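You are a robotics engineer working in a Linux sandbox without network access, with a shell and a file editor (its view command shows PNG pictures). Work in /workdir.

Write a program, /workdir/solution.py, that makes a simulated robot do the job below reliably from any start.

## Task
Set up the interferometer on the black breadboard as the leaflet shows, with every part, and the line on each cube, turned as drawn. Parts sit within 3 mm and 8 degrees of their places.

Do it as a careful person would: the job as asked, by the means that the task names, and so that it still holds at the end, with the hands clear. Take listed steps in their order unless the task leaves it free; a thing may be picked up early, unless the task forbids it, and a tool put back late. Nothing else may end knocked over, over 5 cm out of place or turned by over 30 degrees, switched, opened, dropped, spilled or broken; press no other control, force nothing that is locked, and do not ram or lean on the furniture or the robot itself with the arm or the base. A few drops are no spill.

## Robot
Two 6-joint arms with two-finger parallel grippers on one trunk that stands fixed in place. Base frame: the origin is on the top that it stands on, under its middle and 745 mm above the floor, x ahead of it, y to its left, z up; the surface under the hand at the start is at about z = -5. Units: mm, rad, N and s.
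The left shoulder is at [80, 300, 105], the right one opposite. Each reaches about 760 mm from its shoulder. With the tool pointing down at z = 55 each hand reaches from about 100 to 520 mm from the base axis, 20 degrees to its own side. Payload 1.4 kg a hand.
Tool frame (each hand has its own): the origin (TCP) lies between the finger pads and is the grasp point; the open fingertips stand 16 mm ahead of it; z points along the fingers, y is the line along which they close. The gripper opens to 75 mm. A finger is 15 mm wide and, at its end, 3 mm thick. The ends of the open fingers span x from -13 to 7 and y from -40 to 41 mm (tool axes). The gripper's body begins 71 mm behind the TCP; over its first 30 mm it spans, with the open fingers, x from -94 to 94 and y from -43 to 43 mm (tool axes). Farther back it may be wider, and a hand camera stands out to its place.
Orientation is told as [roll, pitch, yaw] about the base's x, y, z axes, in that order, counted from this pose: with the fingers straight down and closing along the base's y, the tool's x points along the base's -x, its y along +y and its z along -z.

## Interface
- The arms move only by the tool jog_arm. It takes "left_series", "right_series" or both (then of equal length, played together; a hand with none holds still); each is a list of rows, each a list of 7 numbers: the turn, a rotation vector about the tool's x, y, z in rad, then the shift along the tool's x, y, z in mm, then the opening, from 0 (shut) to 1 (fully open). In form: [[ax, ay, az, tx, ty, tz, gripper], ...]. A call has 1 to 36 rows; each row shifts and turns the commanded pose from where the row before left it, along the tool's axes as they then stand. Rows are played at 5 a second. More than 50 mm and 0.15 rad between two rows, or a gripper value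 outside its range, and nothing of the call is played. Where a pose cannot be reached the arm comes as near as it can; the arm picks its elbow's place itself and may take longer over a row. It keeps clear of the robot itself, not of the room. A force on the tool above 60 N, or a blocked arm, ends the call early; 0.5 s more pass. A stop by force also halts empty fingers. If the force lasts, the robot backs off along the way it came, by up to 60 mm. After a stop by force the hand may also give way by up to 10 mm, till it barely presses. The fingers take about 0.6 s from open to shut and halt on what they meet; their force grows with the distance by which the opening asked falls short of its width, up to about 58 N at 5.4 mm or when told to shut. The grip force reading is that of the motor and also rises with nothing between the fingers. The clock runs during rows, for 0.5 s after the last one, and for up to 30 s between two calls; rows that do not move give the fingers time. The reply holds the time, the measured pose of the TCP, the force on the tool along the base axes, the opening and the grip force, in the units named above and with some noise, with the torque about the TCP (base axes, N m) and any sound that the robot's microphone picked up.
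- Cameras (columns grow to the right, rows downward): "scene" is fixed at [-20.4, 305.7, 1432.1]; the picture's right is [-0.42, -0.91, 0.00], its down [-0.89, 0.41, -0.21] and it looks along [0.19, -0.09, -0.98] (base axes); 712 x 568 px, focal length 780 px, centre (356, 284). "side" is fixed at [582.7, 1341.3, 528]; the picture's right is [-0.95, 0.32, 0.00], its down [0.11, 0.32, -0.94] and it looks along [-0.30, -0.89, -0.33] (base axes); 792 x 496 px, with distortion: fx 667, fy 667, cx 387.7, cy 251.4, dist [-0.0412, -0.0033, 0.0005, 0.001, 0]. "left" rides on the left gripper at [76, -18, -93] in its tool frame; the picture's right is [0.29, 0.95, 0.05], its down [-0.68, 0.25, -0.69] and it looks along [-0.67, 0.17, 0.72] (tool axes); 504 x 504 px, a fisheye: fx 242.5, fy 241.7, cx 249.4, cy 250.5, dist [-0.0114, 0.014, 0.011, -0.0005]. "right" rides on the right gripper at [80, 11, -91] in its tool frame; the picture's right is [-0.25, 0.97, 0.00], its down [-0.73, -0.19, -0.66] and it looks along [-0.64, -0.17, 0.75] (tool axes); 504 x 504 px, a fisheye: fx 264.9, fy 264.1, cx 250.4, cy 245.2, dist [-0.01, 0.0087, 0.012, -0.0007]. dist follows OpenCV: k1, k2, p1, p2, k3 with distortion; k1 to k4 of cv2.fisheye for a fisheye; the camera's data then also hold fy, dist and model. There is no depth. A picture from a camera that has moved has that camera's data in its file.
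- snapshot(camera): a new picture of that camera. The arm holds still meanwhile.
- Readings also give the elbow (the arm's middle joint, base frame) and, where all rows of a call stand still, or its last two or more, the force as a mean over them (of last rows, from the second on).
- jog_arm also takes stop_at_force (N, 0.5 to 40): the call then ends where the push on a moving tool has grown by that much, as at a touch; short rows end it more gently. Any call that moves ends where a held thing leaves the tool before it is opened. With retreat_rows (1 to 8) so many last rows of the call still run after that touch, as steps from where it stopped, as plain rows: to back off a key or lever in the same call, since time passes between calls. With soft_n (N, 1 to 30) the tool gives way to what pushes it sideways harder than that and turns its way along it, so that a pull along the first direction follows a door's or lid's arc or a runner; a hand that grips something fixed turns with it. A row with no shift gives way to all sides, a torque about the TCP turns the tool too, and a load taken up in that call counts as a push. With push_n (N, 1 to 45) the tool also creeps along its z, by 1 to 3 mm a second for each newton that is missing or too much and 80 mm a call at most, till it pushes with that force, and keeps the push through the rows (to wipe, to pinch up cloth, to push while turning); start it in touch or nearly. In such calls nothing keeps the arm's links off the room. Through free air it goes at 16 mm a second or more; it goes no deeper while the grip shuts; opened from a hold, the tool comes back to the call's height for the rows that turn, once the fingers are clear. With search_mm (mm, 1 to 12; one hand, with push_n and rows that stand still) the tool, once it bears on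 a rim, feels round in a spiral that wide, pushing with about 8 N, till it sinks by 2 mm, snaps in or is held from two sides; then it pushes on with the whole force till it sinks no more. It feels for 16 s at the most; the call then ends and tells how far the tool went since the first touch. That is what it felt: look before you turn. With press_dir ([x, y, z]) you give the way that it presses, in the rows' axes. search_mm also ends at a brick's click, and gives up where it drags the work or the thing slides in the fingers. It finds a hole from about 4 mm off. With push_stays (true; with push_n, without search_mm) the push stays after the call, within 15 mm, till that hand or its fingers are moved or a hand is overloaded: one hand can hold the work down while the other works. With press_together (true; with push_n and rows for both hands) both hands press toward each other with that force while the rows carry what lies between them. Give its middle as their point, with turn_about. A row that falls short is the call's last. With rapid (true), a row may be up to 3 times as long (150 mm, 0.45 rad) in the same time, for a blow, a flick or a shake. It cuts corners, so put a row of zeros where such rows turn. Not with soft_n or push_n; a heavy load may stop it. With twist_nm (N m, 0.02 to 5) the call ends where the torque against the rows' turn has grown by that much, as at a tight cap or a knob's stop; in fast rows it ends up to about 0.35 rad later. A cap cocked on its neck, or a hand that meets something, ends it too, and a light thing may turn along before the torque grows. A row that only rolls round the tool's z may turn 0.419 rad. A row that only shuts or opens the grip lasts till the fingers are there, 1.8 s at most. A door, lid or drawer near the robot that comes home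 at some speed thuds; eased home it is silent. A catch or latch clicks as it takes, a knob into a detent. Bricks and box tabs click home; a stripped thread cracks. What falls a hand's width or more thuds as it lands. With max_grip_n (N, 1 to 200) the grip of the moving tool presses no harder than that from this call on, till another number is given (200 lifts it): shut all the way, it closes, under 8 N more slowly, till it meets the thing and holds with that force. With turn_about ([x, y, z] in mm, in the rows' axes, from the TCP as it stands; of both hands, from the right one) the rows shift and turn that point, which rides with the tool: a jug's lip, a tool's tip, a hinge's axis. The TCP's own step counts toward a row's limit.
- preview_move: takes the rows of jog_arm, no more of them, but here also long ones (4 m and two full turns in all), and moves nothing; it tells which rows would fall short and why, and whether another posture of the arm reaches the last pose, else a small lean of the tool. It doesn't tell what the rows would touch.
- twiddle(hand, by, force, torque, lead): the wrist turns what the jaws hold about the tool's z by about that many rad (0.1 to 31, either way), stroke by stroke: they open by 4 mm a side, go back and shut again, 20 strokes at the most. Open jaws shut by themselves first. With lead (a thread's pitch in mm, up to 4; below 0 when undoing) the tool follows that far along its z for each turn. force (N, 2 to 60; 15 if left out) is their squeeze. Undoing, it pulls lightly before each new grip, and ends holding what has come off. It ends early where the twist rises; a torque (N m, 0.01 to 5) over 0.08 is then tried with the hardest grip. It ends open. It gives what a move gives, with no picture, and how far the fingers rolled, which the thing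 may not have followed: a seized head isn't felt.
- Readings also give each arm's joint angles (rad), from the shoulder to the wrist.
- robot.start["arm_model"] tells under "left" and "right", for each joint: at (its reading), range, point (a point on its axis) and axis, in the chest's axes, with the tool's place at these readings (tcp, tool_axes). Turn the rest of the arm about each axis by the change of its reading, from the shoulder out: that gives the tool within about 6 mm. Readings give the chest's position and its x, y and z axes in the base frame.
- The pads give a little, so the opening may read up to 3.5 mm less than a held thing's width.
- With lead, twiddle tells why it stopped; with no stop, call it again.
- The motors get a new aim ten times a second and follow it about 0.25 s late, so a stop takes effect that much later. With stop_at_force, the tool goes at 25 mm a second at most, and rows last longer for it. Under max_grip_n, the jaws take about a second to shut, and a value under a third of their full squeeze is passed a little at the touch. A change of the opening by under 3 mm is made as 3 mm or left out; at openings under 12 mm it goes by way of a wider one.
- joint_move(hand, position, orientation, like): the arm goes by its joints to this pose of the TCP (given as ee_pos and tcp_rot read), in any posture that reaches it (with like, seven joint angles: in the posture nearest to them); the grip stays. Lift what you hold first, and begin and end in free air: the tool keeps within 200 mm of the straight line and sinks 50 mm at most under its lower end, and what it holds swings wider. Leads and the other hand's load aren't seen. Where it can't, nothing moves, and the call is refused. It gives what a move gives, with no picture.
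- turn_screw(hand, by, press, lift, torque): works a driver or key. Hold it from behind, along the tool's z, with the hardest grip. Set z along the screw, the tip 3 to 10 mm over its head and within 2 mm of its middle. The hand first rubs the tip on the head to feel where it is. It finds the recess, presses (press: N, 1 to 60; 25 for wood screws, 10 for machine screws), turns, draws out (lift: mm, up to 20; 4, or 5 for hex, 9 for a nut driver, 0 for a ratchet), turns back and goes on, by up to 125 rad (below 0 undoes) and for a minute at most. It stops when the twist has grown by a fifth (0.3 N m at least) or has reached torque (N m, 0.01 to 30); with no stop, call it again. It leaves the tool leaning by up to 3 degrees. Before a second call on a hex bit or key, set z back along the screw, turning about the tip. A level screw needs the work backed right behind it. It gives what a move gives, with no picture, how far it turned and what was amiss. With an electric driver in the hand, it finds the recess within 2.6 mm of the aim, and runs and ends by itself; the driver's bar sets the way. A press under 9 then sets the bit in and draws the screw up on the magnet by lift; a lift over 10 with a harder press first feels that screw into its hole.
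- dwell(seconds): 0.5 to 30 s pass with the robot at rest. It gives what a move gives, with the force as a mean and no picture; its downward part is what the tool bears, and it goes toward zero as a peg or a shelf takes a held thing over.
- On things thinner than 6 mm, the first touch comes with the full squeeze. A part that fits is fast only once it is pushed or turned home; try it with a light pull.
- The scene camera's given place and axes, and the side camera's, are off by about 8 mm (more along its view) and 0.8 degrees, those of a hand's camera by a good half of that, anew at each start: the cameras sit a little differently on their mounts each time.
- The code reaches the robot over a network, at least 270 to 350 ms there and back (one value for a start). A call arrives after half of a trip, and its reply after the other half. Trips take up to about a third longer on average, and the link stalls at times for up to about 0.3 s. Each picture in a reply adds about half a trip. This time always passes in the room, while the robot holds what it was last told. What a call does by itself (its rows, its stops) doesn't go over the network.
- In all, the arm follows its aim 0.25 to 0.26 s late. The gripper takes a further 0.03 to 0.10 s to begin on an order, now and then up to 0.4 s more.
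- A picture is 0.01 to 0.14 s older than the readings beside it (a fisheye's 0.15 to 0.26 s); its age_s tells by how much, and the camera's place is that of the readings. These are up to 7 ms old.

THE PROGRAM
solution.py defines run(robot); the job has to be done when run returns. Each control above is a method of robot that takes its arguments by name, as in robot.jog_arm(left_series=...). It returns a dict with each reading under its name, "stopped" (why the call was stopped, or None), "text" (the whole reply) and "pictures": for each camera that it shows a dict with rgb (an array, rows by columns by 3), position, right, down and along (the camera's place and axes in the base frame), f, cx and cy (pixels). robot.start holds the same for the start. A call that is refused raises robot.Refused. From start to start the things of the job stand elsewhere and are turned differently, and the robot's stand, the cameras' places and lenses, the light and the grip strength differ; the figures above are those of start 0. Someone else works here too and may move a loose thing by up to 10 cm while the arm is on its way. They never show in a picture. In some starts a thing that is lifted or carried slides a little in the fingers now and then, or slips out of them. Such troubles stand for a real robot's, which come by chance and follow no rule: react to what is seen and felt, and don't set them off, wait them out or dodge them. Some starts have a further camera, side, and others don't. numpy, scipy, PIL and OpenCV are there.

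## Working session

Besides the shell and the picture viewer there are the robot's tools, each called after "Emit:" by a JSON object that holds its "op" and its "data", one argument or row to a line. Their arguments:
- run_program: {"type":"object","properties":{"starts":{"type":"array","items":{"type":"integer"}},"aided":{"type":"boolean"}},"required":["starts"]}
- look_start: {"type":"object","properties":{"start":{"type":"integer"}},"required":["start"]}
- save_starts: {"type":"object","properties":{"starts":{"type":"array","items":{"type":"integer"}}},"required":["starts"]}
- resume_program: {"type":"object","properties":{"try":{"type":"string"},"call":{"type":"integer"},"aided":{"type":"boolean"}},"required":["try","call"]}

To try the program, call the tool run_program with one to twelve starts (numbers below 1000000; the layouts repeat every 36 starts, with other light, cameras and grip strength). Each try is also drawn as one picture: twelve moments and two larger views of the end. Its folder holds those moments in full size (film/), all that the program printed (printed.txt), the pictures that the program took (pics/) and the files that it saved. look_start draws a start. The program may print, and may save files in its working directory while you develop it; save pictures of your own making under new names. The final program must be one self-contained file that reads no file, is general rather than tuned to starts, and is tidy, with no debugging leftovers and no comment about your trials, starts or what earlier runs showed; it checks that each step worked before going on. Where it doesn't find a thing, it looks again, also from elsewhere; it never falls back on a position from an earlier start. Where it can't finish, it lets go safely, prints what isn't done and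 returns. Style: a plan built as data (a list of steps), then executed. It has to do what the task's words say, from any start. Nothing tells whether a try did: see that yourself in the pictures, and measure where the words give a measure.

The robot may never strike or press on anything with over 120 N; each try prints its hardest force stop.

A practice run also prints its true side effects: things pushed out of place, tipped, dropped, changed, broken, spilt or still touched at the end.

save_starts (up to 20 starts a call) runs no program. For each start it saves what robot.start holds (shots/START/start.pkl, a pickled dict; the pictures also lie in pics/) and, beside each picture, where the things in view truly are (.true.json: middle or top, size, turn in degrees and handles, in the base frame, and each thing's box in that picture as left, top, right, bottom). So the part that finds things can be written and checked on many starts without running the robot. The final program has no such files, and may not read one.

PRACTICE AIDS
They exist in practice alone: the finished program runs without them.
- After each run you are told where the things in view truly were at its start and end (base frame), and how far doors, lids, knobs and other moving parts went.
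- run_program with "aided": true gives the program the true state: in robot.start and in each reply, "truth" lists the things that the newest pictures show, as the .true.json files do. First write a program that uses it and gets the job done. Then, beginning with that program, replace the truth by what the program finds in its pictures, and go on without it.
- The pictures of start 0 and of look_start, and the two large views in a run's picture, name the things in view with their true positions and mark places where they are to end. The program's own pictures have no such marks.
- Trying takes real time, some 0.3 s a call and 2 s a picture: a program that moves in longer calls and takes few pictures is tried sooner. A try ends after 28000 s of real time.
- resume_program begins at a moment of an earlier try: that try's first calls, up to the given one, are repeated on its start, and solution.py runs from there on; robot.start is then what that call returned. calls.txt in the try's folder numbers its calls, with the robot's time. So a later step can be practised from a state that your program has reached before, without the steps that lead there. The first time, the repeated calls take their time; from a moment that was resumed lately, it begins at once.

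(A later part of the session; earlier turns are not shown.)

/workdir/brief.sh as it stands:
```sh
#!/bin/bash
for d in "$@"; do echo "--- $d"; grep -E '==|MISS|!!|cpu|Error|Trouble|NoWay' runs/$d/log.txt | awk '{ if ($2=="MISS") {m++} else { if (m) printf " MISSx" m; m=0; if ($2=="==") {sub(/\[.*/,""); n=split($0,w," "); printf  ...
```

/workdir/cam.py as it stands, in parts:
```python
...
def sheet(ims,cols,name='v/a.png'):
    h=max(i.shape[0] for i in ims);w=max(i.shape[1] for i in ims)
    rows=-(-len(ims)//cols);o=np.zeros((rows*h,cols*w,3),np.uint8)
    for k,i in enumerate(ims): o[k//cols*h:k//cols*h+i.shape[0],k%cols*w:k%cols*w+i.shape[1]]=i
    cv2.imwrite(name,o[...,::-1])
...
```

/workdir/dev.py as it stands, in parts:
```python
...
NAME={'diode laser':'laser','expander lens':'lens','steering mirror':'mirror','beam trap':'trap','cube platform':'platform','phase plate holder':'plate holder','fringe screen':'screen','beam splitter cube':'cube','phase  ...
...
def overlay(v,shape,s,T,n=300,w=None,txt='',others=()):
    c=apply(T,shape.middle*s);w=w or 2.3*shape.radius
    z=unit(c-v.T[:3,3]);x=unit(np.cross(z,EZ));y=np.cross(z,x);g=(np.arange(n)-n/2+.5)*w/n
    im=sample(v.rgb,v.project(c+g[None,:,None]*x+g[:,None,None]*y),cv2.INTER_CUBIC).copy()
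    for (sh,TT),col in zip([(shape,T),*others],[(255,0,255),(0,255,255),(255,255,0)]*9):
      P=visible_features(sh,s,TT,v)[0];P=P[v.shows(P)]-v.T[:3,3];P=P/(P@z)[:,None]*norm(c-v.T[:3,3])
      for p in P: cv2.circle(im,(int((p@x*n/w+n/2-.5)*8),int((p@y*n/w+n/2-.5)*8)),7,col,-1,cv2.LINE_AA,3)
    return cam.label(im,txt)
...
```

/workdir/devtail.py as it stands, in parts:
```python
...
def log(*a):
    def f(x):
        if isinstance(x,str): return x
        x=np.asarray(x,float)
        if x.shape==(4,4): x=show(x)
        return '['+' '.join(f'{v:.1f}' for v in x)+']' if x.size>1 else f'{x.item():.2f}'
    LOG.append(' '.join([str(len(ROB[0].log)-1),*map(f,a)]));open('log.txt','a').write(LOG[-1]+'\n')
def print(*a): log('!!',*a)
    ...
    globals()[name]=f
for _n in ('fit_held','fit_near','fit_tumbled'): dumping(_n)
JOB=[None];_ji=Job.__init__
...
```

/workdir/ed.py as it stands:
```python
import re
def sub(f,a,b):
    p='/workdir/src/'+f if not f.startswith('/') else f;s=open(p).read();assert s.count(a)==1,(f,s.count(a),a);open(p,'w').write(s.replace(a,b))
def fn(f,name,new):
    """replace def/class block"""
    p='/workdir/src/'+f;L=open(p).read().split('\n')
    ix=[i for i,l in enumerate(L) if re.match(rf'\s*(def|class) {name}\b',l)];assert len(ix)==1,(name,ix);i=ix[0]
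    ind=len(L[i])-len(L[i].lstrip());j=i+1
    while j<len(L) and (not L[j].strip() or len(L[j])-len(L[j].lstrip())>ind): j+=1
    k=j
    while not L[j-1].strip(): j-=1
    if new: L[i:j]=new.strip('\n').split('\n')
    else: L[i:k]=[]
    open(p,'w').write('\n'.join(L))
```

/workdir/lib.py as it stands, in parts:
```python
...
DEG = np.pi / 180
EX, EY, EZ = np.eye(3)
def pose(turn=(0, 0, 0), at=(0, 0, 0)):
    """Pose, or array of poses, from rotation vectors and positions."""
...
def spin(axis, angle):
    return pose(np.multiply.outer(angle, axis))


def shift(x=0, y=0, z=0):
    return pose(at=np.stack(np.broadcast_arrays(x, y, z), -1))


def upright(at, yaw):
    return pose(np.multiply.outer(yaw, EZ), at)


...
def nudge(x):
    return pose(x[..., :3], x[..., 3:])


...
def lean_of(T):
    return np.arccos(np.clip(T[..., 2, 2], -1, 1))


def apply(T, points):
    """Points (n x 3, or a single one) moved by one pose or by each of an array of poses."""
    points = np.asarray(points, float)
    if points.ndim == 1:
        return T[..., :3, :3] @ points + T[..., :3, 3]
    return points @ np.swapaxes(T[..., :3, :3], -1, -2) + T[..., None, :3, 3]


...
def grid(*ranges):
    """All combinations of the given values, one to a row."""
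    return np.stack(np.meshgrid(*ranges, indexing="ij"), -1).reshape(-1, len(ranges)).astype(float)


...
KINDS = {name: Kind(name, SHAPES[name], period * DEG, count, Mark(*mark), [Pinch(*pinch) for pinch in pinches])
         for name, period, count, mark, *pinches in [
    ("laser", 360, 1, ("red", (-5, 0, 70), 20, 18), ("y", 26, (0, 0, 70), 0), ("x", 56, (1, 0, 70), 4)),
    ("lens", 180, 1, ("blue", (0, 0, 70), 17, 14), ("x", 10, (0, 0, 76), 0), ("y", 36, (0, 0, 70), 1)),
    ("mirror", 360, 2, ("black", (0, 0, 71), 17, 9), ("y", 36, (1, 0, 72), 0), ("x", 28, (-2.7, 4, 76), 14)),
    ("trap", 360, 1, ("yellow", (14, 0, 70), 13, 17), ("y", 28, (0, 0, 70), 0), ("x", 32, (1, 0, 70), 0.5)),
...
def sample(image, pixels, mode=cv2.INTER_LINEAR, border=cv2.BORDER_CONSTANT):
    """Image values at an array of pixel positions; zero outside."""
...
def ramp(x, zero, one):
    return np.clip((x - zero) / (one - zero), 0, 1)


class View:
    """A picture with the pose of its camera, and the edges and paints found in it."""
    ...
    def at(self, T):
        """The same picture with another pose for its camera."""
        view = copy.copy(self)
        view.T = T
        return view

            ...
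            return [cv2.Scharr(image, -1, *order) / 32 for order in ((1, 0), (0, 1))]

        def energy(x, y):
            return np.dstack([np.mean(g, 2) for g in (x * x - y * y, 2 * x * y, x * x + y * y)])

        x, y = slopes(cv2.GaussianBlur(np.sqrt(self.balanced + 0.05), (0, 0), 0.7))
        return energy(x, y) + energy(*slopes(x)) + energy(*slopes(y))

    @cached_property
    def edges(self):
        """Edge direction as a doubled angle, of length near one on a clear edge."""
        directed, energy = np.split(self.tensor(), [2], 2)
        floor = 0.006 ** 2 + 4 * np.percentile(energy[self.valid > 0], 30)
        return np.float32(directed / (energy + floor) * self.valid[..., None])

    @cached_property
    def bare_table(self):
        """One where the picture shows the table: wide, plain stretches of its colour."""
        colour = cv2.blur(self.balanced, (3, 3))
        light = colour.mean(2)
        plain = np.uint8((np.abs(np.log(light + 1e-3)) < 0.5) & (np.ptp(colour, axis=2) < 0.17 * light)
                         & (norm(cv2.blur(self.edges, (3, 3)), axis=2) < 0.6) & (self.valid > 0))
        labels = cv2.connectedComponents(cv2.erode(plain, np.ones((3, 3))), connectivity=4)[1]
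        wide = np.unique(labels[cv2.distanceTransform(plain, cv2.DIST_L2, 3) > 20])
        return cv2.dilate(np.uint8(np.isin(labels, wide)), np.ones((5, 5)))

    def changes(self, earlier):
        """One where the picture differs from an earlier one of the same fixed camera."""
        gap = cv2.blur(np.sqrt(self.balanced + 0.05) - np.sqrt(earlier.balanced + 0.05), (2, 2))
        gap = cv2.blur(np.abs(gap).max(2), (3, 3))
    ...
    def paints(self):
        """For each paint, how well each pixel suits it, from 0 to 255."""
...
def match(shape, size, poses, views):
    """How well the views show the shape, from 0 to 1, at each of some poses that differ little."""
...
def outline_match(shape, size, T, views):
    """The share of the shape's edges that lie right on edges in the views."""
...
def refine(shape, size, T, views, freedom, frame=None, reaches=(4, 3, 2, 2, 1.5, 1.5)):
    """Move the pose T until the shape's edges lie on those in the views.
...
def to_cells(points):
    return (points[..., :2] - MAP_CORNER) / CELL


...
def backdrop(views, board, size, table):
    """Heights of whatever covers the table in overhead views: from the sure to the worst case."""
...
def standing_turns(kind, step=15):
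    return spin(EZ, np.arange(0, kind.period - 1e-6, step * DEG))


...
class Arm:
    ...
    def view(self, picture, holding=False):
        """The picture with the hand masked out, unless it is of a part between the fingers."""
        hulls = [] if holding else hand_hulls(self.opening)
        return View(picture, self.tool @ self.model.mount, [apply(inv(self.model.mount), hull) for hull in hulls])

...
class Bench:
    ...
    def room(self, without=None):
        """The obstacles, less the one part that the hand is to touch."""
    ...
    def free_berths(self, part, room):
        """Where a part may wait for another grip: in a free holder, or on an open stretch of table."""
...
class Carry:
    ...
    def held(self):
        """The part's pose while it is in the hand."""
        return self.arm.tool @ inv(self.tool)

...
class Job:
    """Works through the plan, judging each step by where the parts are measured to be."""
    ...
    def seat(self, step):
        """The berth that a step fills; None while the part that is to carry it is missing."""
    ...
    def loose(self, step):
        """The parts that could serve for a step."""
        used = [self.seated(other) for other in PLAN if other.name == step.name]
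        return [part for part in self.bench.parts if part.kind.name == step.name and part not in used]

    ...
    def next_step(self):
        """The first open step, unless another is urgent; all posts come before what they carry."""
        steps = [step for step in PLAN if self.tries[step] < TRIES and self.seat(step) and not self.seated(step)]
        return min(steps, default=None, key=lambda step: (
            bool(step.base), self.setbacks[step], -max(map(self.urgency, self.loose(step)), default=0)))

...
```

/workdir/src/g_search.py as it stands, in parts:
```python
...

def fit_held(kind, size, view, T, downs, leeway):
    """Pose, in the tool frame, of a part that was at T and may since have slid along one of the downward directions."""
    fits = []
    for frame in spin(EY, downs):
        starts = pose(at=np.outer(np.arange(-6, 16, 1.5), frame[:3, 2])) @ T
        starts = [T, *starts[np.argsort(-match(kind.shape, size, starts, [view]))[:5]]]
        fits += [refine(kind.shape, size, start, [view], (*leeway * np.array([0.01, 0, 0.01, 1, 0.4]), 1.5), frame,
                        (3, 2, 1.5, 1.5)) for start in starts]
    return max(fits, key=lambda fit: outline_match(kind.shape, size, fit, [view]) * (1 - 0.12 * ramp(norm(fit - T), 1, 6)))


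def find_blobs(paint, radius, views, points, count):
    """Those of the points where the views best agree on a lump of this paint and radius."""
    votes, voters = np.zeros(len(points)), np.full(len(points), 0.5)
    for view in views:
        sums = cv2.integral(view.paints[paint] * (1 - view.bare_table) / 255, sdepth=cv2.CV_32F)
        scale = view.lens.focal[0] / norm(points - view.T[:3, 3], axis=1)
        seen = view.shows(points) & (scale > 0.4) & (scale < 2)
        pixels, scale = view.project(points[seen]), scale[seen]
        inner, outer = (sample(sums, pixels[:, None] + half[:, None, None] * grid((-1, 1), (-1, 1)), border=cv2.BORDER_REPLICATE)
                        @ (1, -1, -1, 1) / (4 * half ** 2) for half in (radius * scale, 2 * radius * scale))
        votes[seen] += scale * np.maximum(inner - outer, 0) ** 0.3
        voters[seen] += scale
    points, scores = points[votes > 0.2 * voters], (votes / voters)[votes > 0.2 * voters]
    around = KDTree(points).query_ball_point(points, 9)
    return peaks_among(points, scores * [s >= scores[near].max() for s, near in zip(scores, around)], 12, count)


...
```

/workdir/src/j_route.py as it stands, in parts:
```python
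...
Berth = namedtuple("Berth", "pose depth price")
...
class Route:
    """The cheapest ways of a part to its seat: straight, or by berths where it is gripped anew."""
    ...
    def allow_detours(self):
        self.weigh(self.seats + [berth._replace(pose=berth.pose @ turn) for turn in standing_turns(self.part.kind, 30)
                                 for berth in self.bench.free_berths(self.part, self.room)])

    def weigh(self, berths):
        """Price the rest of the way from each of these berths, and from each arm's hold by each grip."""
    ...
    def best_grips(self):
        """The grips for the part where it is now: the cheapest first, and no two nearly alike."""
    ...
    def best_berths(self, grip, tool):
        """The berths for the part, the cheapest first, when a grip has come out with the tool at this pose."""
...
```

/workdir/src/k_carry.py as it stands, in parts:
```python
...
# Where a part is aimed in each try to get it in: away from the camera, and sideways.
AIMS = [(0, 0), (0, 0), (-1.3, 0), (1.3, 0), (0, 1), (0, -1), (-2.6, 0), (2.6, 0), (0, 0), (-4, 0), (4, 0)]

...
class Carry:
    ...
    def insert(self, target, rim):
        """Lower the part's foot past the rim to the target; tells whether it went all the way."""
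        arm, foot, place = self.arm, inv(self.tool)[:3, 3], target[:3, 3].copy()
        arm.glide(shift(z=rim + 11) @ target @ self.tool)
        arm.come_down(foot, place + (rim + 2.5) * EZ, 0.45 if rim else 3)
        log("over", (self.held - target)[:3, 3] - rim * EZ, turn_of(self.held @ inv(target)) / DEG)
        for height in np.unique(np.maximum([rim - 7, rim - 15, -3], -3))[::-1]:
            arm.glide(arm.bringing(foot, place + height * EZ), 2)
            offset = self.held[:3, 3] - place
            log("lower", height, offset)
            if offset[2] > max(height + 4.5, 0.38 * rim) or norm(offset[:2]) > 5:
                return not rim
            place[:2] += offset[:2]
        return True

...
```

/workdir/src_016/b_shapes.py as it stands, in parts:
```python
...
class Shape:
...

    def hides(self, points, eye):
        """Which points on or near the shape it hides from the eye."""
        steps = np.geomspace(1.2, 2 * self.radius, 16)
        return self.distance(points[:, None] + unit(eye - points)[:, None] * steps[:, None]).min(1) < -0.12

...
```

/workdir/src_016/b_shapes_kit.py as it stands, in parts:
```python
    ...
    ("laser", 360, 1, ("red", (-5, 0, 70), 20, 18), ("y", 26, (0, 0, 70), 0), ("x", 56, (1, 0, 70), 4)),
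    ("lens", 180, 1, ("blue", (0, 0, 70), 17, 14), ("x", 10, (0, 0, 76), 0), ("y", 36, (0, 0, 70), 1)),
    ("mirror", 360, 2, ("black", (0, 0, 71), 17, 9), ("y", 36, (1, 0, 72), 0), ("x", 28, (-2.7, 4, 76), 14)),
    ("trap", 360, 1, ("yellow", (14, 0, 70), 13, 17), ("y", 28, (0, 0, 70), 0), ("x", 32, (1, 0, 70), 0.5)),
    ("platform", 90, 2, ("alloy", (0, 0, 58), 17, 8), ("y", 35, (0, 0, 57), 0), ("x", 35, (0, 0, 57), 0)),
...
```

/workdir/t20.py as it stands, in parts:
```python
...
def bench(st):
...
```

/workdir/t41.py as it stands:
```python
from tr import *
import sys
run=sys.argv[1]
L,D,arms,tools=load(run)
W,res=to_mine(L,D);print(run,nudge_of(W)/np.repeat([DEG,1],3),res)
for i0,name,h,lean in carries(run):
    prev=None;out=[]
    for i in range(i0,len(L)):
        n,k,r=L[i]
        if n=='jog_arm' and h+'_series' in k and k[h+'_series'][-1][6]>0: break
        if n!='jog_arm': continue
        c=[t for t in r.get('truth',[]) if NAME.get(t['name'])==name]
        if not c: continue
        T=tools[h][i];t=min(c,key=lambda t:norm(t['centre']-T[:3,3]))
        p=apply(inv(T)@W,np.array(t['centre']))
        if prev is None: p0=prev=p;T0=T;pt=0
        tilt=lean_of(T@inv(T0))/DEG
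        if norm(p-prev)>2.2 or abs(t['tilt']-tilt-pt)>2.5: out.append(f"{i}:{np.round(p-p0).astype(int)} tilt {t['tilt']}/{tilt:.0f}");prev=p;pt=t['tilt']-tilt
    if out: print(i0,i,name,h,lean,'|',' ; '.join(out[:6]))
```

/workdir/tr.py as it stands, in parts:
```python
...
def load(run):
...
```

View /workdir/runs/018_start2/film.png

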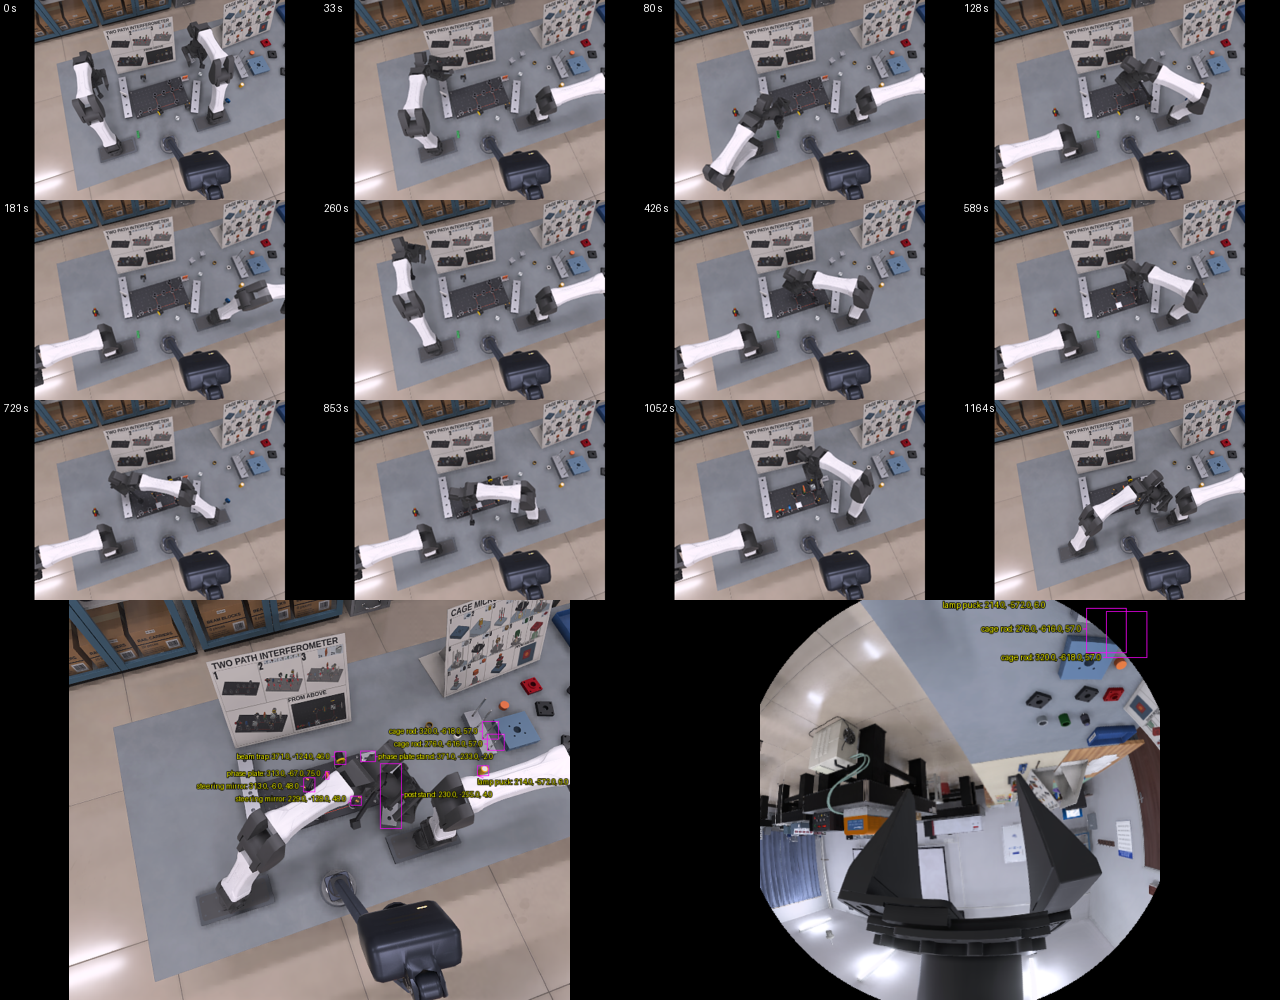

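```bash
cd /workdir; awk '$1>=245 && $1<=300' runs/018_start4/log.txt | cut -c1-120 | grep -v over; echo;  awk '$1>=363 && $1<=436' runs/018_start2/log.txt | cut -c1-120| grep -v "over\|MISS"; echo; awk '$1>=225 && $1<=296' runs/018_start6/log.txt | cut -c1-120| grep -v "over\|MISS"; for s in 4 2 6; do python t41.py 018_start$s; done
```

```text
245 look 0.62 [0.0 0.0 -0.2 -0.5 0.0 0.2]
245 == trap right 3.49 28.26 -42.00 72.15 [555.1 -255.3 -0.7]
250 look 0.59 [0.0 0.0 -1.2 -3.0 -3.5 0.1]
254 closed -2.76 [-0.3 -0.1 0.2 1.2 0.7 1.6]
256 held [2.7 4.1] [0.3 -0.0 -0.4 2.4 -0.1 -0.9] [-1.7 1.8 -0.9]
256 berth 0.00 34.32
259 held [1.6 2.1] [-0.0 -0.0 -0.0 0.6 -0.0 0.7] [-0.0 -0.0 -0.9]
265 lower 27.32 [3.6 4.3 32.6]
265 MISS
268 held [1.6 2.0] [0.0 -0.0 -0.0 -0.9 -0.0 -1.0] [-0.0 -0.0 1.3]
272 lower 27.32 [2.9 4.1 33.9]
272 MISS
275 held [2.1 2.1] [-0.0 0.0 -0.0 0.0 0.0 -0.0] [-0.0 0.0 -0.0]
279 lower 27.32 [4.0 5.3 28.3]
279 MISS
282 held [2.3 2.4] [-0.0 0.0 0.0 -0.1 -0.0 -0.2] [-0.0 -0.0 0.2]
285 lower 27.32 [3.7 5.5 28.9]
285 MISS
288 held [1.6 2.2] [-0.0 0.0 0.0 -0.3 -0.0 -0.4] [-0.0 -0.0 0.5]
293 lower 27.32 [4.4 5.2 29.5]
293 MISS
296 held [1.6 2.0] [0.0 -0.0 -0.0 -0.3 0.0 -0.3] [-0.0 -0.0 0.4]

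363 look 0.56 [0.0 0.0 0.4 0.1 0.0 0.0]
363 == lens right 2.87 9.37 -18.00 73.14 [126.5 -417.6 -5.1]
366 look 0.66 [0.0 0.0 -1.2 -0.1 -1.3 -0.2]
369 closed -0.67 [-0.5 -0.1 0.6 -0.1 -0.8 1.2]
371 held [3.5 5.7] [-0.2 0.0 0.2 -0.9 0.1 0.6] [0.8 0.9 -0.3]
371 berth 0.00 31.87
374 held [3.0 3.5] [0.0 -0.0 -0.0 0.5 -0.0 1.4] [-0.0 -0.1 -1.4]
379 lower 24.87 [0.3 -0.6 32.6]
382 held [3.1 3.1] [0.0 -0.0 -0.0 -0.1 -0.0 -0.3] [-0.0 -0.0 0.3]
386 lower 24.87 [0.0 -0.4 33.3]
389 held [3.4 3.4] [0.0 0.0 -0.0 -0.1 -0.0 -0.5] [-0.0 -0.0 0.5]
397 lower 24.87 [-0.1 -0.4 27.3]
398 lower 16.87 [0.0 -0.3 16.9]
399 lower -3.00 [0.6 1.2 14.7]
402 held [2.3 2.8] [0.0 -0.0 -0.0 0.4 -0.0 1.1] [-0.0 0.0 -1.2]
406 lower 24.87 [0.0 -0.1 32.8]
409 held [2.4 2.7] [0.0 -0.0 -0.0 -0.3 -0.0 -1.0] [-0.0 -0.0 1.0]
412 lower 24.87 [0.3 0.4 33.8]
415 held [2.3 2.7] [0.0 -0.0 -0.0 0.3 -0.0 0.9] [-0.0 0.0 -0.9]
421 lower 24.87 [-0.6 0.7 23.0]
422 lower 16.87 [0.1 0.0 16.1]
423 lower -3.00 [0.5 1.5 14.3]
426 held [2.5 2.7] [-0.0 0.0 -0.0 0.4 -0.0 1.0] [-0.0 0.0 -1.0]
430 lower 24.87 [0.9 0.4 24.4]
431 lower 16.87 [0.2 0.2 17.6]
432 lower -3.00 [0.7 1.1 4.5]
436 look 0.32 [0.0 0.0 -1.2 -0.0 0.9 0.0]
436 == laser left 3.79 24.37 -6.00 73.57 [294.2 364.0 -5.1]

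225 look 0.34 [0.0 0.0 1.3 0.3 -0.3 -0.2]
225 == trap left 3.87 30.34 -24.00 73.68 [420.3 384.2 -3.3]
228 look 0.47 [0.0 0.0 -0.5 -0.0 -0.2 -0.2]
234 closed -0.44 [-0.1 0.1 0.0 -1.5 -0.7 -2.4]
236 held [4.5 5.2] [-0.5 0.0 0.0 -0.6 -0.1 0.9] [-0.7 0.8 -0.5]
236 berth 0.00 32.24
240 held [3.2 3.6] [0.0 -0.0 -0.0 1.3 -0.0 2.9] [-0.1 -0.0 -3.2]
246 lower 25.24 [0.8 -0.0 31.1]
249 held [4.0 4.1] [0.0 0.0 -0.0 -0.1 -0.0 -0.1] [-0.1 -0.0 0.1]
256 lower 25.24 [0.5 0.0 32.0]
259 held [3.8 3.9] [0.0 -0.0 -0.0 0.0 -0.0 0.2] [-0.1 -0.0 -0.2]
265 lower 25.24 [-0.3 0.3 31.9]
268 held [4.0 4.1] [0.0 -0.0 -0.0 -0.0 -0.0 0.0] [-0.1 -0.0 -0.0]
271 lower 25.24 [1.0 -0.3 31.7]
274 held [4.2 4.3] [0.0 -0.0 -0.0 -0.1 -0.0 -0.1] [-0.1 -0.0 0.1]
278 lower 25.24 [0.3 -0.5 32.1]
281 held [4.3 4.4] [0.0 -0.0 -0.0 -0.0 -0.0 -0.0] [-0.0 -0.0 0.1]
290 lower 25.24 [0.9 1.8 23.2]
291 lower 17.24 [0.3 0.1 16.3]
292 lower -3.00 [0.7 -0.3 6.1]
296 look 0.46 [0.0 0.0 1.4 0.1 0.1 0.3]
296 == mirror left 3.33 34.14 -18.00 75.88 [148.0 119.0 -3.3]
018_start4 [  0.01  -0.23  -1.23 -11.71   0.87   4.88] [0.18 0.25 0.21]
175 191 mirror left -18.0 | 179:[-2  2  1] tilt 1/1
203 220 platform left -12.0 | 210:[ 0 -1  2] tilt 1/1
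229 243 platform left -12.0 | 233:[ 1 -1  2] tilt 1/1
254 525 trap right -42.0 | 255:[ 1 -2 -1] tilt 1/0 ; 258:[ 2 -1  0] tilt 5/1 ; 279:[ 1 -1 -2] tilt 4/1 ; 294:[ 2 -2 -2] tilt 3/3 ; 297:[ 3 -1 -3] tilt 6/1 ; 301:[ 1 -1 -2] tilt 4/3
018_start2 [ 0.01 -0.08  0.04 -7.56 -0.51  3.46] [0.4  0.35 0.34]
157 191 trap left -42.0 | 161:[-2  2  2] tilt 2/1 ; 169:[-1  0  0] tilt 1/1
201 215 mirror right -30.0 | 205:[2 2 0] tilt 1/1
224 238 mirror right -0.0 | 228:[ 2 -1 -1] tilt 1/1
265 295 platform right -24.0 | 277:[-1 -2  1] tilt 0/1
306 330 plate holder left -12.0 | 319:[2 0 0] tilt 1/1 ; 324:[ 0  1 -1] tilt 0/0
343 361 screen right -36.0 | 347:[ 1 -1  2] tilt 0/0 ; 351:[4 0 4] tilt 1/1
369 434 lens right -18.0 | 373:[0 0 4] tilt 4/2 ; 385:[-1 -1  5] tilt 3/1 ; 387:[0 0 4] tilt 3/0 ; 429:[-1 -2  5] tilt 2/1
445 457 laser left -6.0 | 449:[-1 -2  0] tilt 0/0
467 480 plate right -24.0 | 474:[-1 -3  1] tilt 0/0
506 519 cube right -0.0 | 507:[-2 -2  0] tilt 0/0 ; 512:[ 0 -3  0] tilt 0/0
018_start6 [-0.06 -0.08  0.01  0.01  1.36  1.53] [0.47 0.27 0.33]
234 294 trap left -24.0 | 239:[ 0 -1  4] tilt 2/1 ; 252:[2 0 3] tilt 2/0 ; 260:[-1  0  4] tilt 3/0
305 330 mirror left -18.0 | 309:[-2  1  0] tilt 1/0 ; 313:[0 0 0] tilt 1/1
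366 383 mirror left -36.0 | 372:[ 1 -1  1] tilt 0/0
392 408 lens left 6.0 | 402:[-1  2 -1] tilt 0/1
471 488 cube left -6.0 | 477:[ 2 -2  0] tilt 1/0 ; 481:[0 0 0] tilt 1/1
498 508 cube right -36.0 | 502:[-2 -2  2] tilt 0/0
520 522 cube left -6.0 | 521:[-2  2 -2] tilt 0/0
```

```bash
cd /workdir; cat > vw.py <<'E'
from tr import *
import sys
def crops(run,idx,n=300,w=110):
    L=pickle.load(open(f'runs/{run}/log.pkl','rb'));D=pickle.load(open(f'runs/{run}/dump.pkl','rb'));ims=[]
    for d in D['dump']:
        if d['i'] in idx:
            j,T,cov=d['views'][0];p=list(L[j][2]['pictures'].values())[0];v=View(p,T,cov)
            t=[(t['yaw'],t['tilt']) for t in L[j][2].get('truth',[]) if NAME.get(t['name'])==d['kind']]
            ims.append(overlay(v,KINDS[d['kind']].shape,d['size'],d['fit'] if d['f']!='fit_tumbled' else d['fit'][1],n,w,f"{j} {t}"))
    return ims
if __name__=='__main__':
    ims=[]
    for a in sys.argv[1:]:
        r,i=a.split(':');ims+=crops(r,[int(x) for x in i.split(',')],330)
    cam.sheet(ims,4)
E
python vw.py 018_start4:250,256,259,275 018_start2:366,371,374,389 018_start6:228,236,240,268
```

```text
(no output)
```

View /workdir/v/a.png

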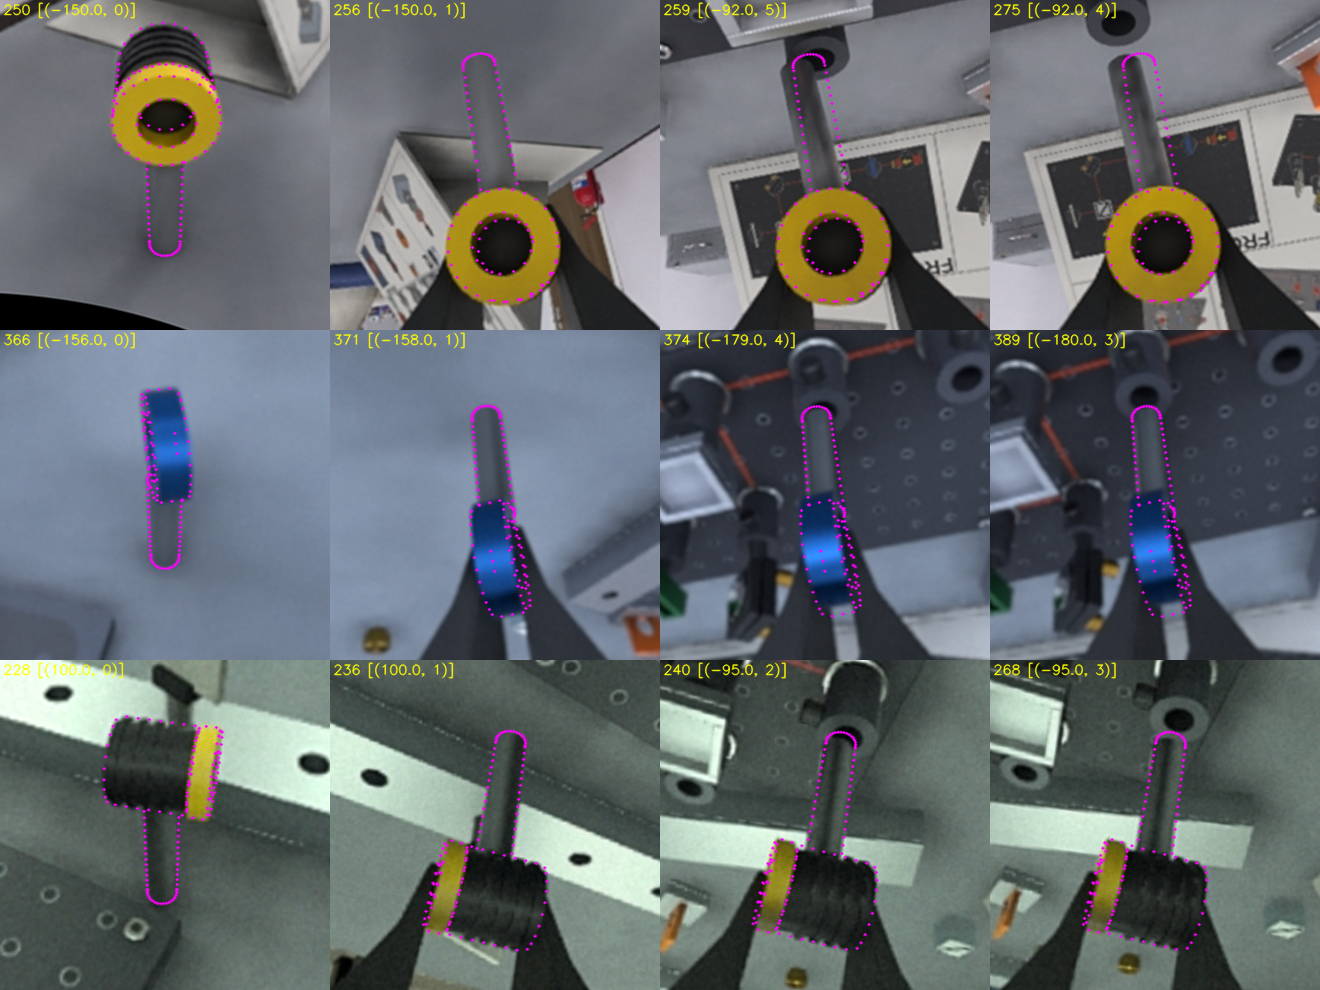

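```bash
cd /workdir; cat > t53.py <<'E'
from t43 import *
def fit3(kind,size,views,T,down,free,pitches=(0,)):
    frame=spin(EY,np.arctan2(down[0],down[2]))
    starts=frame@nudge(grid(np.arange(-8,9,2)*DEG,np.array(pitches)*DEG,[0],[0],[0],np.arange(-6,16,1.5)))@inv(frame)@T
    sc=match(kind.shape,size,starts,views)
    fits=[refine(kind.shape,size,st,views,free,frame,reaches=(3,2,1.5,1.5)) for st in [T,*starts[np.argsort(-sc)[:6]]]]
    return max(fits,key=lambda f:outline_match(kind.shape,size,f,views)*(1-0.12*ramp(norm(f-T),1,6)))
def one(a):
    K=KINDS[a['name']];s=a['s'];H=[View(p,T@a['mount']).at(a['mount']) for p,T in zip(a['pics'],a['tools'])]
    down=-a['tools'][0][2,:3];fr=spin(EY,np.arctan2(down[0],down[2]))
    T0=fit3(K,s,H[:1],a['prior'],down,(.02,0,.01,1,.4,1.5))
    wrong=fr@nudge(np.array([0,2.5*DEG*(-1)**a['i0'],0,0,0,-4]))@inv(fr)@T0
    f=(.02,.04,.01,0,.4,1.5)
    res={'nopitch':fit3(K,s,H[1:2],T0,down,(.02,0,.01,0,.4,1.5)),'side':fit3(K,s,H[2:3],wrong,down,f,(-3,0,3)),'all':fit3(K,s,H[1:],wrong,down,f,(-3,0,3)),'hover':fit3(K,s,H[1:2],wrong,down,f,(-3,0,3)),'lift':fit3(K,s,H[:1],wrong,down,f,(-3,0,3))}
    return {k:(T-T0)[:3,3]@fr[:3,:3] for k,T in res.items()}
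if __name__=='__main__':
    with Pool(2) as p: R=p.map(one,A)
    for name in KINDS:
        print(name)
        for k,c in (('nopitch',1),('nopitch',2),('side',0),('all',0),('hover',0),('lift',0)):
            print('  ',k.ljust(7),'xyz'[c],' '.join(f'{r[k][c]:4.1f}' for a,r in list(zip(A,R)) if a['name']==name)[:60])
E
OMP_NUM_THREADS=1 python t53.py
```

```text
laser
   nopitch y  0.0 -0.2 -0.9 -0.0 -0.2
   nopitch z  0.2  0.0 -0.1  0.2  0.1
   side    x -0.9 -1.5 -1.0 -1.4 -0.6
   all     x -0.5 -1.5 -0.8 -1.3 -0.6
   hover   x  6.5 -1.6 -1.0 -0.4 -0.3
   lift    x -0.8 -1.7 -0.8 -0.5 -0.7
lens
   nopitch y -1.3  0.3  0.6
   nopitch z  0.2  0.4 -0.1
   side    x  0.2 -0.3  0.2
   all     x  0.1  0.1  0.2
   hover   x -0.7  6.6  0.1
   lift    x -0.6 -0.1  0.1
mirror
   nopitch y  0.1  0.6 -0.1  0.4  0.2  0.2 -0.1  0.1  0.3  0.0  0.0
   nopitch z -0.4 -0.2 -0.1  4.5  0.0 -0.0  0.1 -0.8  0.2 -0.0 -0.1
   side    x  1.0 -0.3 -1.8 -0.9 -0.1  0.3 -0.4 -0.7 -0.5  0.4 -0.4
   all     x  0.1 -0.6 -1.3 -0.8  0.0 -0.8 -0.1 -0.6 -0.5  0.4 -1.0
   hover   x  0.1 -0.5  1.7 -0.8 -0.0  0.1  3.5 -0.4 -0.5  0.4 -0.9
   lift    x -0.3 -1.0  1.2 -1.1 -0.3  0.1 -0.3 -0.9 -0.5 -0.3 -0.6
trap
   nopitch y  0.2 -0.7 -0.1  0.4  0.0  0.0
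   nopitch z  0.2 -0.0 -0.0  1.5 -0.1 -0.0
   side    x  3.0 -0.8 -0.8 -1.0 -0.3 -0.1
   all     x  3.2 -0.7 -0.7 -1.0 -0.2 -0.2
   hover   x  7.0 -0.4 -0.6 -1.0 -0.1 -0.2
   lift    x -0.0 -0.6  1.1  3.6 -0.4 -0.1
platform
   nopitch y -1.7 -0.3 -1.0  0.1  0.4 -0.1  0.4  1.2
   nopitch z  0.2 -0.1  3.2 -0.3 -0.0  0.6  0.0 -0.0
   side    x  2.6  1.0 -2.8 -0.9 -0.4 -0.7 -0.8 -0.6
   all     x  4.6 -0.3 -2.7 -0.9 -0.1 -0.3 -0.6 -0.7
   hover   x  4.6 -0.7 -3.2 -0.7 -0.3 -0.6 -0.6 -0.7
   lift    x  3.4 -0.3 -1.1 -1.2 -0.8 -0.2 -0.7 -0.7
plate holder
   nopitch y  0.3 -0.3  0.2 -0.3 -0.2 -0.1  0.0 -0.0  0.0 -0.1
   nopitch z  1.0 -1.0  0.0  0.1  0.2 -0.0 -0.9  0.2  0.0  0.1
   side    x -1.0 -1.0 -0.8 -1.3  0.5  0.0  0.4  3.1  2.2 -1.6
   all     x -1.0 -1.1 -0.8 -1.2  0.4 -0.8  0.4  3.1  1.9 -1.7
   hover   x -0.7 -1.1 -0.8 -1.0  6.8 -1.0  0.6  3.3 -0.3 -2.1
   lift    x -0.0 -1.0 -0.8 -1.2  0.4 -1.0  0.5  3.1 -0.6 -2.0
screen
   nopitch y -0.8 -0.1 -0.3  0.1 -0.1
   nopitch z -0.3 -0.1  0.9  0.2 -0.1
   side    x -0.8 -1.3 -0.7 -0.0 -1.7
   all     x -0.5 -1.1 -0.6 -0.0 -1.6
   hover   x -0.5 -1.3 -0.6 -0.2 -1.5
   lift    x -0.4  2.9 -1.0  0.2 -1.5
cube
   nopitch y -0.9 -0.6  0.1 -0.3  0.3  0.6 -0.0 -0.1 -0.1  0.2  0.0 -0.0 
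   nopitch z  0.2 -0.1 -0.1 -0.1  0.0 -0.0 -0.1  0.0 -0.0 -0.0 -0.0 -0.0 
   side    x -0.2  0.1 -0.1  1.8 -0.0  0.0 -0.0 -0.3 -0.2 -0.3 -0.5 -0.3 
   all     x -0.1 -0.2  0.1  0.2  0.0  0.3  0.2 -0.1 -0.2 -0.4 -0.5  0.1 
   hover   x -0.2 -0.2  0.0  1.9 -0.2  0.2  0.1 -0.0 -0.2 -0.2 -0.5  0.1 
   lift    x  0.7  0.4 -0.5  0.3 -0.3 -0.1 -0.3 -0.0 -0.2 -0.1 -0.3  0.2 
plate
   nopitch y -0.3  0.8  0.2 -0.3  1.4 -0.2 -0.2 -0.1  0.0  0.0 -0.2 -0.4 
   nopitch z  0.1  4.6  0.1 -0.1  0.1  0.0  0.0  1.7  0.1  0.1 -0.1  0.3 
   side    x -0.2  3.0  2.9 -0.2 -1.5  0.1  0.4 -1.8  0.1  0.1  0.2  0.2 
   all     x  0.4  3.3  0.6  0.0 -0.2  0.4  0.4 -1.5  0.3  0.4  0.3  0.3 
   hover   x  0.9  3.1  0.5 -0.1 -1.2  0.4  0.4 -1.6  0.4  0.4  0.2  0.3 
   lift    x  0.2  0.7  0.2 -0.7 -1.3 -0.6 -0.1 -0.3  0.1 -0.1 -0.2 -0.1 
```

```bash
cd /workdir; python - <<'E'
from ed import *
fn('g_search.py','fit_held','''def fit_held(kind, size, view, T, downs, leeway):
    """Pose, in the tool frame, of a part that was at T and may since have rolled, or slid in one of these directions."""
    moves = nudge(grid(np.arange(-8, 9, 2) * DEG, [0], [0], [0], [0], np.arange(-6, 16, 1.5)))
    fits = []
    for frame in spin(EY, downs):
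        starts = frame @ moves @ inv(frame) @ T
        fits += [refine(kind.shape, size, start, [view], (0.015, 0, 0.01, leeway, 0.3, 1.5), frame, (3, 2, 1.5, 1.5))
                 for start in [T, *starts[np.argsort(-match(kind.shape, size, starts, [view]))[:8]]]]
    return max(fits, key=lambda fit: outline_match(kind.shape, size, fit, [view]) * (1 - 0.12 * ramp(norm(fit - T), 1, 6)))
''')
sub('k_carry.py','''AIMS = [(0, 0), (0, 0), (-1.3, 0), (1.3, 0), (0, 1), (0, -1), (-2.6, 0), (2.6, 0), (0, 0), (-4, 0), (4, 0)]''','''AIMS = [(0, 0), (-1.2, 0), (1.2, 0), (-3, 0), (3, 0), (0, 1.2), (0, -1.2), (-4.8, 0), (4.8, 0), (0, 0),
        (-2, 0), (2, 0), (-6.5, 0), (6.5, 0)]''')
sub('k_carry.py','max(height + 4.5, 0.38 * rim)','max(height + 4.5, 0.38 * rim, rim - 12)')
sub('g_search.py','cv2.integral(view.paints[paint] * (1 - view.bare_table) / 255, sdepth=cv2.CV_32F)','cv2.integral(view.paints[paint] * (1 - view.bare_table), sdepth=cv2.CV_32F) / 255')
sub('b_shapes_kit.py','("y", 28, (0, 0, 70), 0), ("x", 32, (1, 0, 70), 0.5)','("x", 32, (1, 0, 70), 0), ("y", 28, (0, 0, 70), 4)')
sub('b_shapes_kit.py','("y", 36, (0, 0, 70), 1))','("y", 36, (0, 0, 70), 4))')
E
./build.sh devtail.py; cat t20.py; cat src/a_geometry.py | grep -E "^def|^import|^from|\"\"\""
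```

```text
# planner on all layouts from truth
from dev import *
from multiprocessing import Pool
import sys
def bench(st):
    b=Bench(Still(st));T=tab.truth(st)
    B=pickle.load(open('boards.pkl','rb'))[st]
    s=np.mean([t['size'][2]/88 for t in T if t['name']=='steering mirror']);z=np.median([t['foot_top_z'][0] for t in T])
    board=upright(B[0][:3,3],yaw_of(B[0]));board[2,3]=z+12*s
    import os
    if os.path.exists(f'runs/009_start{st}'):
        L=pickle.load(open(f'runs/009_start{st}/log.pkl','rb'));p=[r['pictures']['scene'] for n,k,r in L if 'scene' in r.get('pictures',{})][1];b.overviews.append(View(p,camera_pose(p)))
    b.set_board(board,s)
    v=b.overviews[0]
    # clear what the arms hide, then draw the true clutter
    ob=apply(inv(board),CELLS)/s
    for h in b.backdrop[1:]:
        m=(ob[...,1]<200)&(CELLS[...,0]>-30)&(np.abs(CELLS[...,1])<850);h[m]=b.backdrop[0][m]
    for t in T:
        k=NAME.get(t['name'])
        if k:
            P=upright([*t['centre'][:2],t['foot_top_z'][0]],(t['yaw']-(0 if k in('laser','cube') else 90))*DEG);m=KINDS[k].shape.middle*[1,1,0]
            b.parts.append(Part(KINDS[k],P@pose(at=-m*s)))
        elif t['name']!='leaflet':
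            for h in b.backdrop[1:]: raise_to(h,apply(upright(t['centre'],t['yaw']*DEG),grid((-.5,.5),(-.5,.5),[0])*t['size']),t['size'][2])
    return b
def f(st):
    b=bench(st);out=[];t0=time.time();J=Job.__new__(Job);J.bench=b;J.tries=Counter();J.setbacks=Counter()
    while step:=J.next_step():
        J.tries[step]+=1;k=step.name;used=[J.seated(o) for o in PLAN]
        R=[Route(b,p,J.seat(step)) for p in b.parts if p.kind.name==k and p not in used]
        C=sorted([(r,g) for r in R for g in r.best_grips()],key=lambda c:c[1].price)
        if not C:
            J.setbacks[step]+=1;J.tries[step]+=3;out.append(f'{k} NO '+' '.join(f'{r.part.pose[:3,3].round()} take {r.taking.min():.0f} held {r.held.min():.0f}' for r in R));continue
        r,g=C[0];be=r.best_berths(*g[:3])[0];r.part.pose=be.pose;tool=g.tool
        if be.price>0 or g.price>7: out.append(f'{k[:2]+k[-2:]} {g.price:.0f} {g.arm.hand[0].upper()}{"y" if abs(tool[1,1])>.5 else "x"}{np.arctan2(tool[2,0],-tool[2,2])/DEG:.0f}'+('' if be.price==0 else 'h' if be.depth else 'T'))
    return f'{st} {time.time()-t0:.0f}s '+'|'.join(out)
if __name__=='__main__': print('\n'.join(Pool(2).map(f,[int(a) for a in sys.argv[1:]] or [s for s in range(36) if s!=1],1)))
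"""Set up the two path interferometer on the breadboard, as its leaflet shows.
"""
import copy
import itertools
from collections import Counter, namedtuple
from functools import cached_property, lru_cache
import cv2
import numpy as np
from numpy.linalg import inv, norm
from scipy import ndimage
from scipy.optimize import least_squares
from scipy.spatial import ConvexHull, KDTree
from scipy.spatial.transform import Rotation
def pose(turn=(0, 0, 0), at=(0, 0, 0)):
    """Pose, or array of poses, from rotation vectors and positions."""
def spin(axis, angle):
def shift(x=0, y=0, z=0):
def upright(at, yaw):
def turn_of(T):
def nudge(x):
def nudge_of(T):
def yaw_of(T):
def lean_of(T):
def apply(T, points):
    """Points (n x 3, or a single one) moved by one pose or by each of an array of poses."""
def about(point, T):
    """The motion T, made about a point instead of the origin."""
def unit(v):
def wrap(angle, period=2 * np.pi):
def grid(*ranges):
    """All combinations of the given values, one to a row."""
```

```bash
cd /workdir; python - <<'E'
from ed import *
sub('b_shapes.py','''    def hides(self, points, eye):''','''    @cached_property
    def lying_poses(self):
        """The poses in which the shape lies firmly on level ground, about the origin."""
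        points, weight, poses = np.vstack(self.outlines), self.skin.mean(0), []
        for normal in ConvexHull(points).equations[:, :3]:
            T = pose(Rotation.align_vectors(-EZ, normal)[0].as_rotvec()) @ pose(at=-weight)
            corners = apply(T, points)
            height = -corners[:, 2].min()
            support = cv2.convexHull(np.float32(corners[corners[:, 2] < 0.3 - height, :2]))
            if cv2.pointPolygonTest(support, (0, 0), True) > 0.4 * height and all(P[2, :3] @ normal > -0.9 for P in poses):
                poses.append(shift(z=height) @ T)
        return np.array(poses)

    def hides(self, points, eye):''')
E
./build.sh; python - <<'E'
from dev import *
for k,K in KINDS.items(): print(k,K.shape.skin.mean(0),[(tuple((-P[2,:3]).round(2).tolist())) for P in K.shape.lying_poses])
E
```

```text
laser [-0.2   0.   57.36] [(-0.0, -1.0, -0.0), (-0.0, 1.0, -0.0)]
lens [-0.   -0.   44.43] []
mirror [ 0.71  0.   59.8 ] [(-0.97, 0.16, -0.16)]
trap [ 0.78  0.   54.82] [(-0.01, -0.99, -0.12), (-0.0, 0.99, -0.12)]
platform [-0.    0.   44.41] [(-0.0, -0.98, -0.21), (-0.98, -0.0, -0.21), (-0.0, 0.98, -0.21), (0.98, -0.0, -0.22), (0.0, -0.0, 1.0)]
plate holder [-0.    0.   41.65] [(1.0, -0.0, -0.03), (-1.0, -0.0, -0.03)]
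screen [-0.   -0.   56.64] [(-1.0, -0.0, 0.09), (1.0, -0.0, 0.09)]
cube [-0.   -0.   12.77] [(-0.0, -0.0, -1.0), (-1.0, -0.0, -0.0), (-0.0, -1.0, -0.0), (-0.0, 1.0, -0.0), (1.0, -0.0, -0.0), (0.0, -0.0, 1.0)]
plate [ 0.    0.   23.35] [(-1.0, -0.0, -0.0), (1.0, -0.0, -0.0)]
```

```bash
cd /workdir; python - <<'E'
from ed import *
sub('b_shapes.py','< 0.3 - height','< 2 - height')
sub('b_shapes.py','> 0.4 * height','> 0.45 * height')
sub('b_shapes.py','''        for normal in ConvexHull(points).equations[:, :3]:
''','''        for *normal, _ in sorted(ConvexHull(points - weight).equations, key=lambda plane: -plane[3]):
''')
sub('j_route.py','''        self.weigh(self.seats + [berth._replace(pose=berth.pose @ turn) for turn in standing_turns(self.part.kind, 30)
                                 for berth in self.bench.free_berths(self.part, self.room)])
''','''        kind, free = self.part.kind, self.bench.free_berths(self.part, self.room)
        berths = self.seats + [berth._replace(pose=berth.pose @ turn) for turn in standing_turns(kind, 30) for berth in free]
        if lean_of(self.part.pose) > 0.3:
            berths += [Berth(berth.pose @ spin(EZ, yaw * DEG) @ T, 0, berth.price + 4) for T in kind.shape.lying_poses
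                       for yaw in range(0, 360, 30) for berth in [berth for berth in free if not berth.depth][:12]]
        self.weigh(berths)
''')
E
./build.sh; python - <<'E'
from dev import *
for k,K in KINDS.items(): print(k,[(tuple((-P[2,:3]).round(2).tolist())) for P in K.shape.lying_poses])
E
sed -i 's/r.best_berths(\*g\[:3\])/r.best_berths(g,g.tool)/' t20.py
cat > t54.py <<'E'
# drops: can the planner recover?
from t20 import *
def f(st):
    rng=np.random.default_rng(st)
    b=bench(st);out=[];J=Job.__new__(Job);J.bench=b;J.tries=Counter();J.setbacks=Counter()
    while step:=J.next_step():
        J.tries[step]+=9;p=J.loose(step)
        if not p: continue
        p=p[0];seat=J.seat(step);room=b.room(without=p);P0=p.pose
        for _ in range(200):
            s=rng.uniform();at=P0[:3,3]*s+(1-s)*seat.pose[:3,3]+rng.normal(0,35,3)
            h=sample(b.backdrop[0],to_cells(at[None]),cv2.INTER_NEAREST)[0];at[2]=b.table+h
            T=upright(at,rng.uniform(0,6.28))@rng.choice(p.kind.shape.lying_poses)
            pts=apply(T,b.size*np.vstack(p.kind.shape.outlines));H=sample(room.maps,to_cells(pts),cv2.INTER_NEAREST)
            if h<15 and H[:,0].max()<h+2 and np.mean(H[:,1]>h+4)<.1: break
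        else: continue
        p.pose=T;t=time.time();r=Route(b,p,seat);G=r.best_grips()
        o=dict(st=st,k=step.name,T=T,board=h>0,take=r.taking.min(),held=r.held.min(),price=np.inf,t=time.time()-t,how='')
        if G:
            g=G[0];be=r.best_berths(g,g.tool)[0];o.update(price=g.price,how='seat' if be.price==0 else 'holder' if be.depth else 'stand' if lean_of(be.pose)<.1 else 'lie')
        out.append(o);p.pose=seat.pose
    return out
if __name__=='__main__':
    R=sum(Pool(2).map(f,[int(a) for a in sys.argv[1:]] or [0,2,3,4,5,6,7,8,14,27,30,32],1),[]);pickle.dump(R,open('b/drops.pkl','wb'))
    for k in KINDS: print(k.ljust(12),' '.join(('B' if o['board'] else '')+(f"{o['price']:.0f}{o['how'][:2]}" if o['how'] else 'NOtake' if o['take']==np.inf else 'NO') for o in R if o['k']==k))
    print(np.mean([o['t'] for o in R]),np.mean([o['price']<np.inf for o in R]))
E
OMP_NUM_THREADS=1 timeout 570 python t54.py 0 2 3 4 5 6 7 8
```

```text
laser [(-0.0, -1.0, -0.0), (-0.0, 1.0, -0.0)]
lens [(1.0, -0.0, -0.0), (-1.0, -0.06, -0.0)]
mirror [(1.0, -0.0, -0.09), (-0.97, 0.16, -0.16)]
trap [(-0.01, 0.99, -0.12), (-0.01, -0.99, -0.12), (-0.99, -0.0, -0.15), (0.98, -0.0, -0.19)]
platform [(0.98, -0.0, -0.22), (-0.0, -0.98, -0.21), (-0.0, 0.98, -0.21), (-0.98, -0.0, -0.21), (0.0, -0.0, 1.0)]
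plate holder [(1.0, -0.0, -0.03), (-1.0, -0.0, -0.03)]
screen [(1.0, -0.0, 0.09), (-1.0, -0.0, 0.09)]
cube [(-1.0, -0.0, -0.0), (-0.0, -1.0, -0.0), (-0.0, 1.0, -0.0), (1.0, -0.0, -0.0), (-0.0, -0.0, -1.0), (0.0, -0.0, 1.0)]
plate [(-1.0, -0.0, -0.0), (1.0, -0.0, -0.0)]
laser        23ho 10se B21ho NOtake NOtake 39ho 16st BNOtake
lens         BNOtake BNOtake NOtake NO NO NOtake NOtake BNO
mirror       8ho 16li 19ho BNOtake B35li B29li B16ho BNOtake B18ho 12ho 11ho 23li B25ho NOtake NOtake 17li
trap         BNOtake B14ho BNOtake 9ho 5se B11ho NOtake B7se
platform     NOtake NOtake 38li NOtake 3se BNOtake B17li B27li 21li 9se 18li 13se B12se 3se BNOtake BNOtake
plate holder NOtake BNOtake NOtake B30ho 54li NOtake 21ho 62li
screen       BNOtake BNOtake BNOtake BNOtake BNOtake NOtake BNOtake BNOtake
cube         25li NO 18se NOtake NO BNOtake 24li NOtake BNOtake B24li 7st NO NOtake NO 11st NOtake
plate        BNOtake NOtake BNOtake NOtake NOtake NOtake NOtake NOtake
1.453046555320422 0.4375
```

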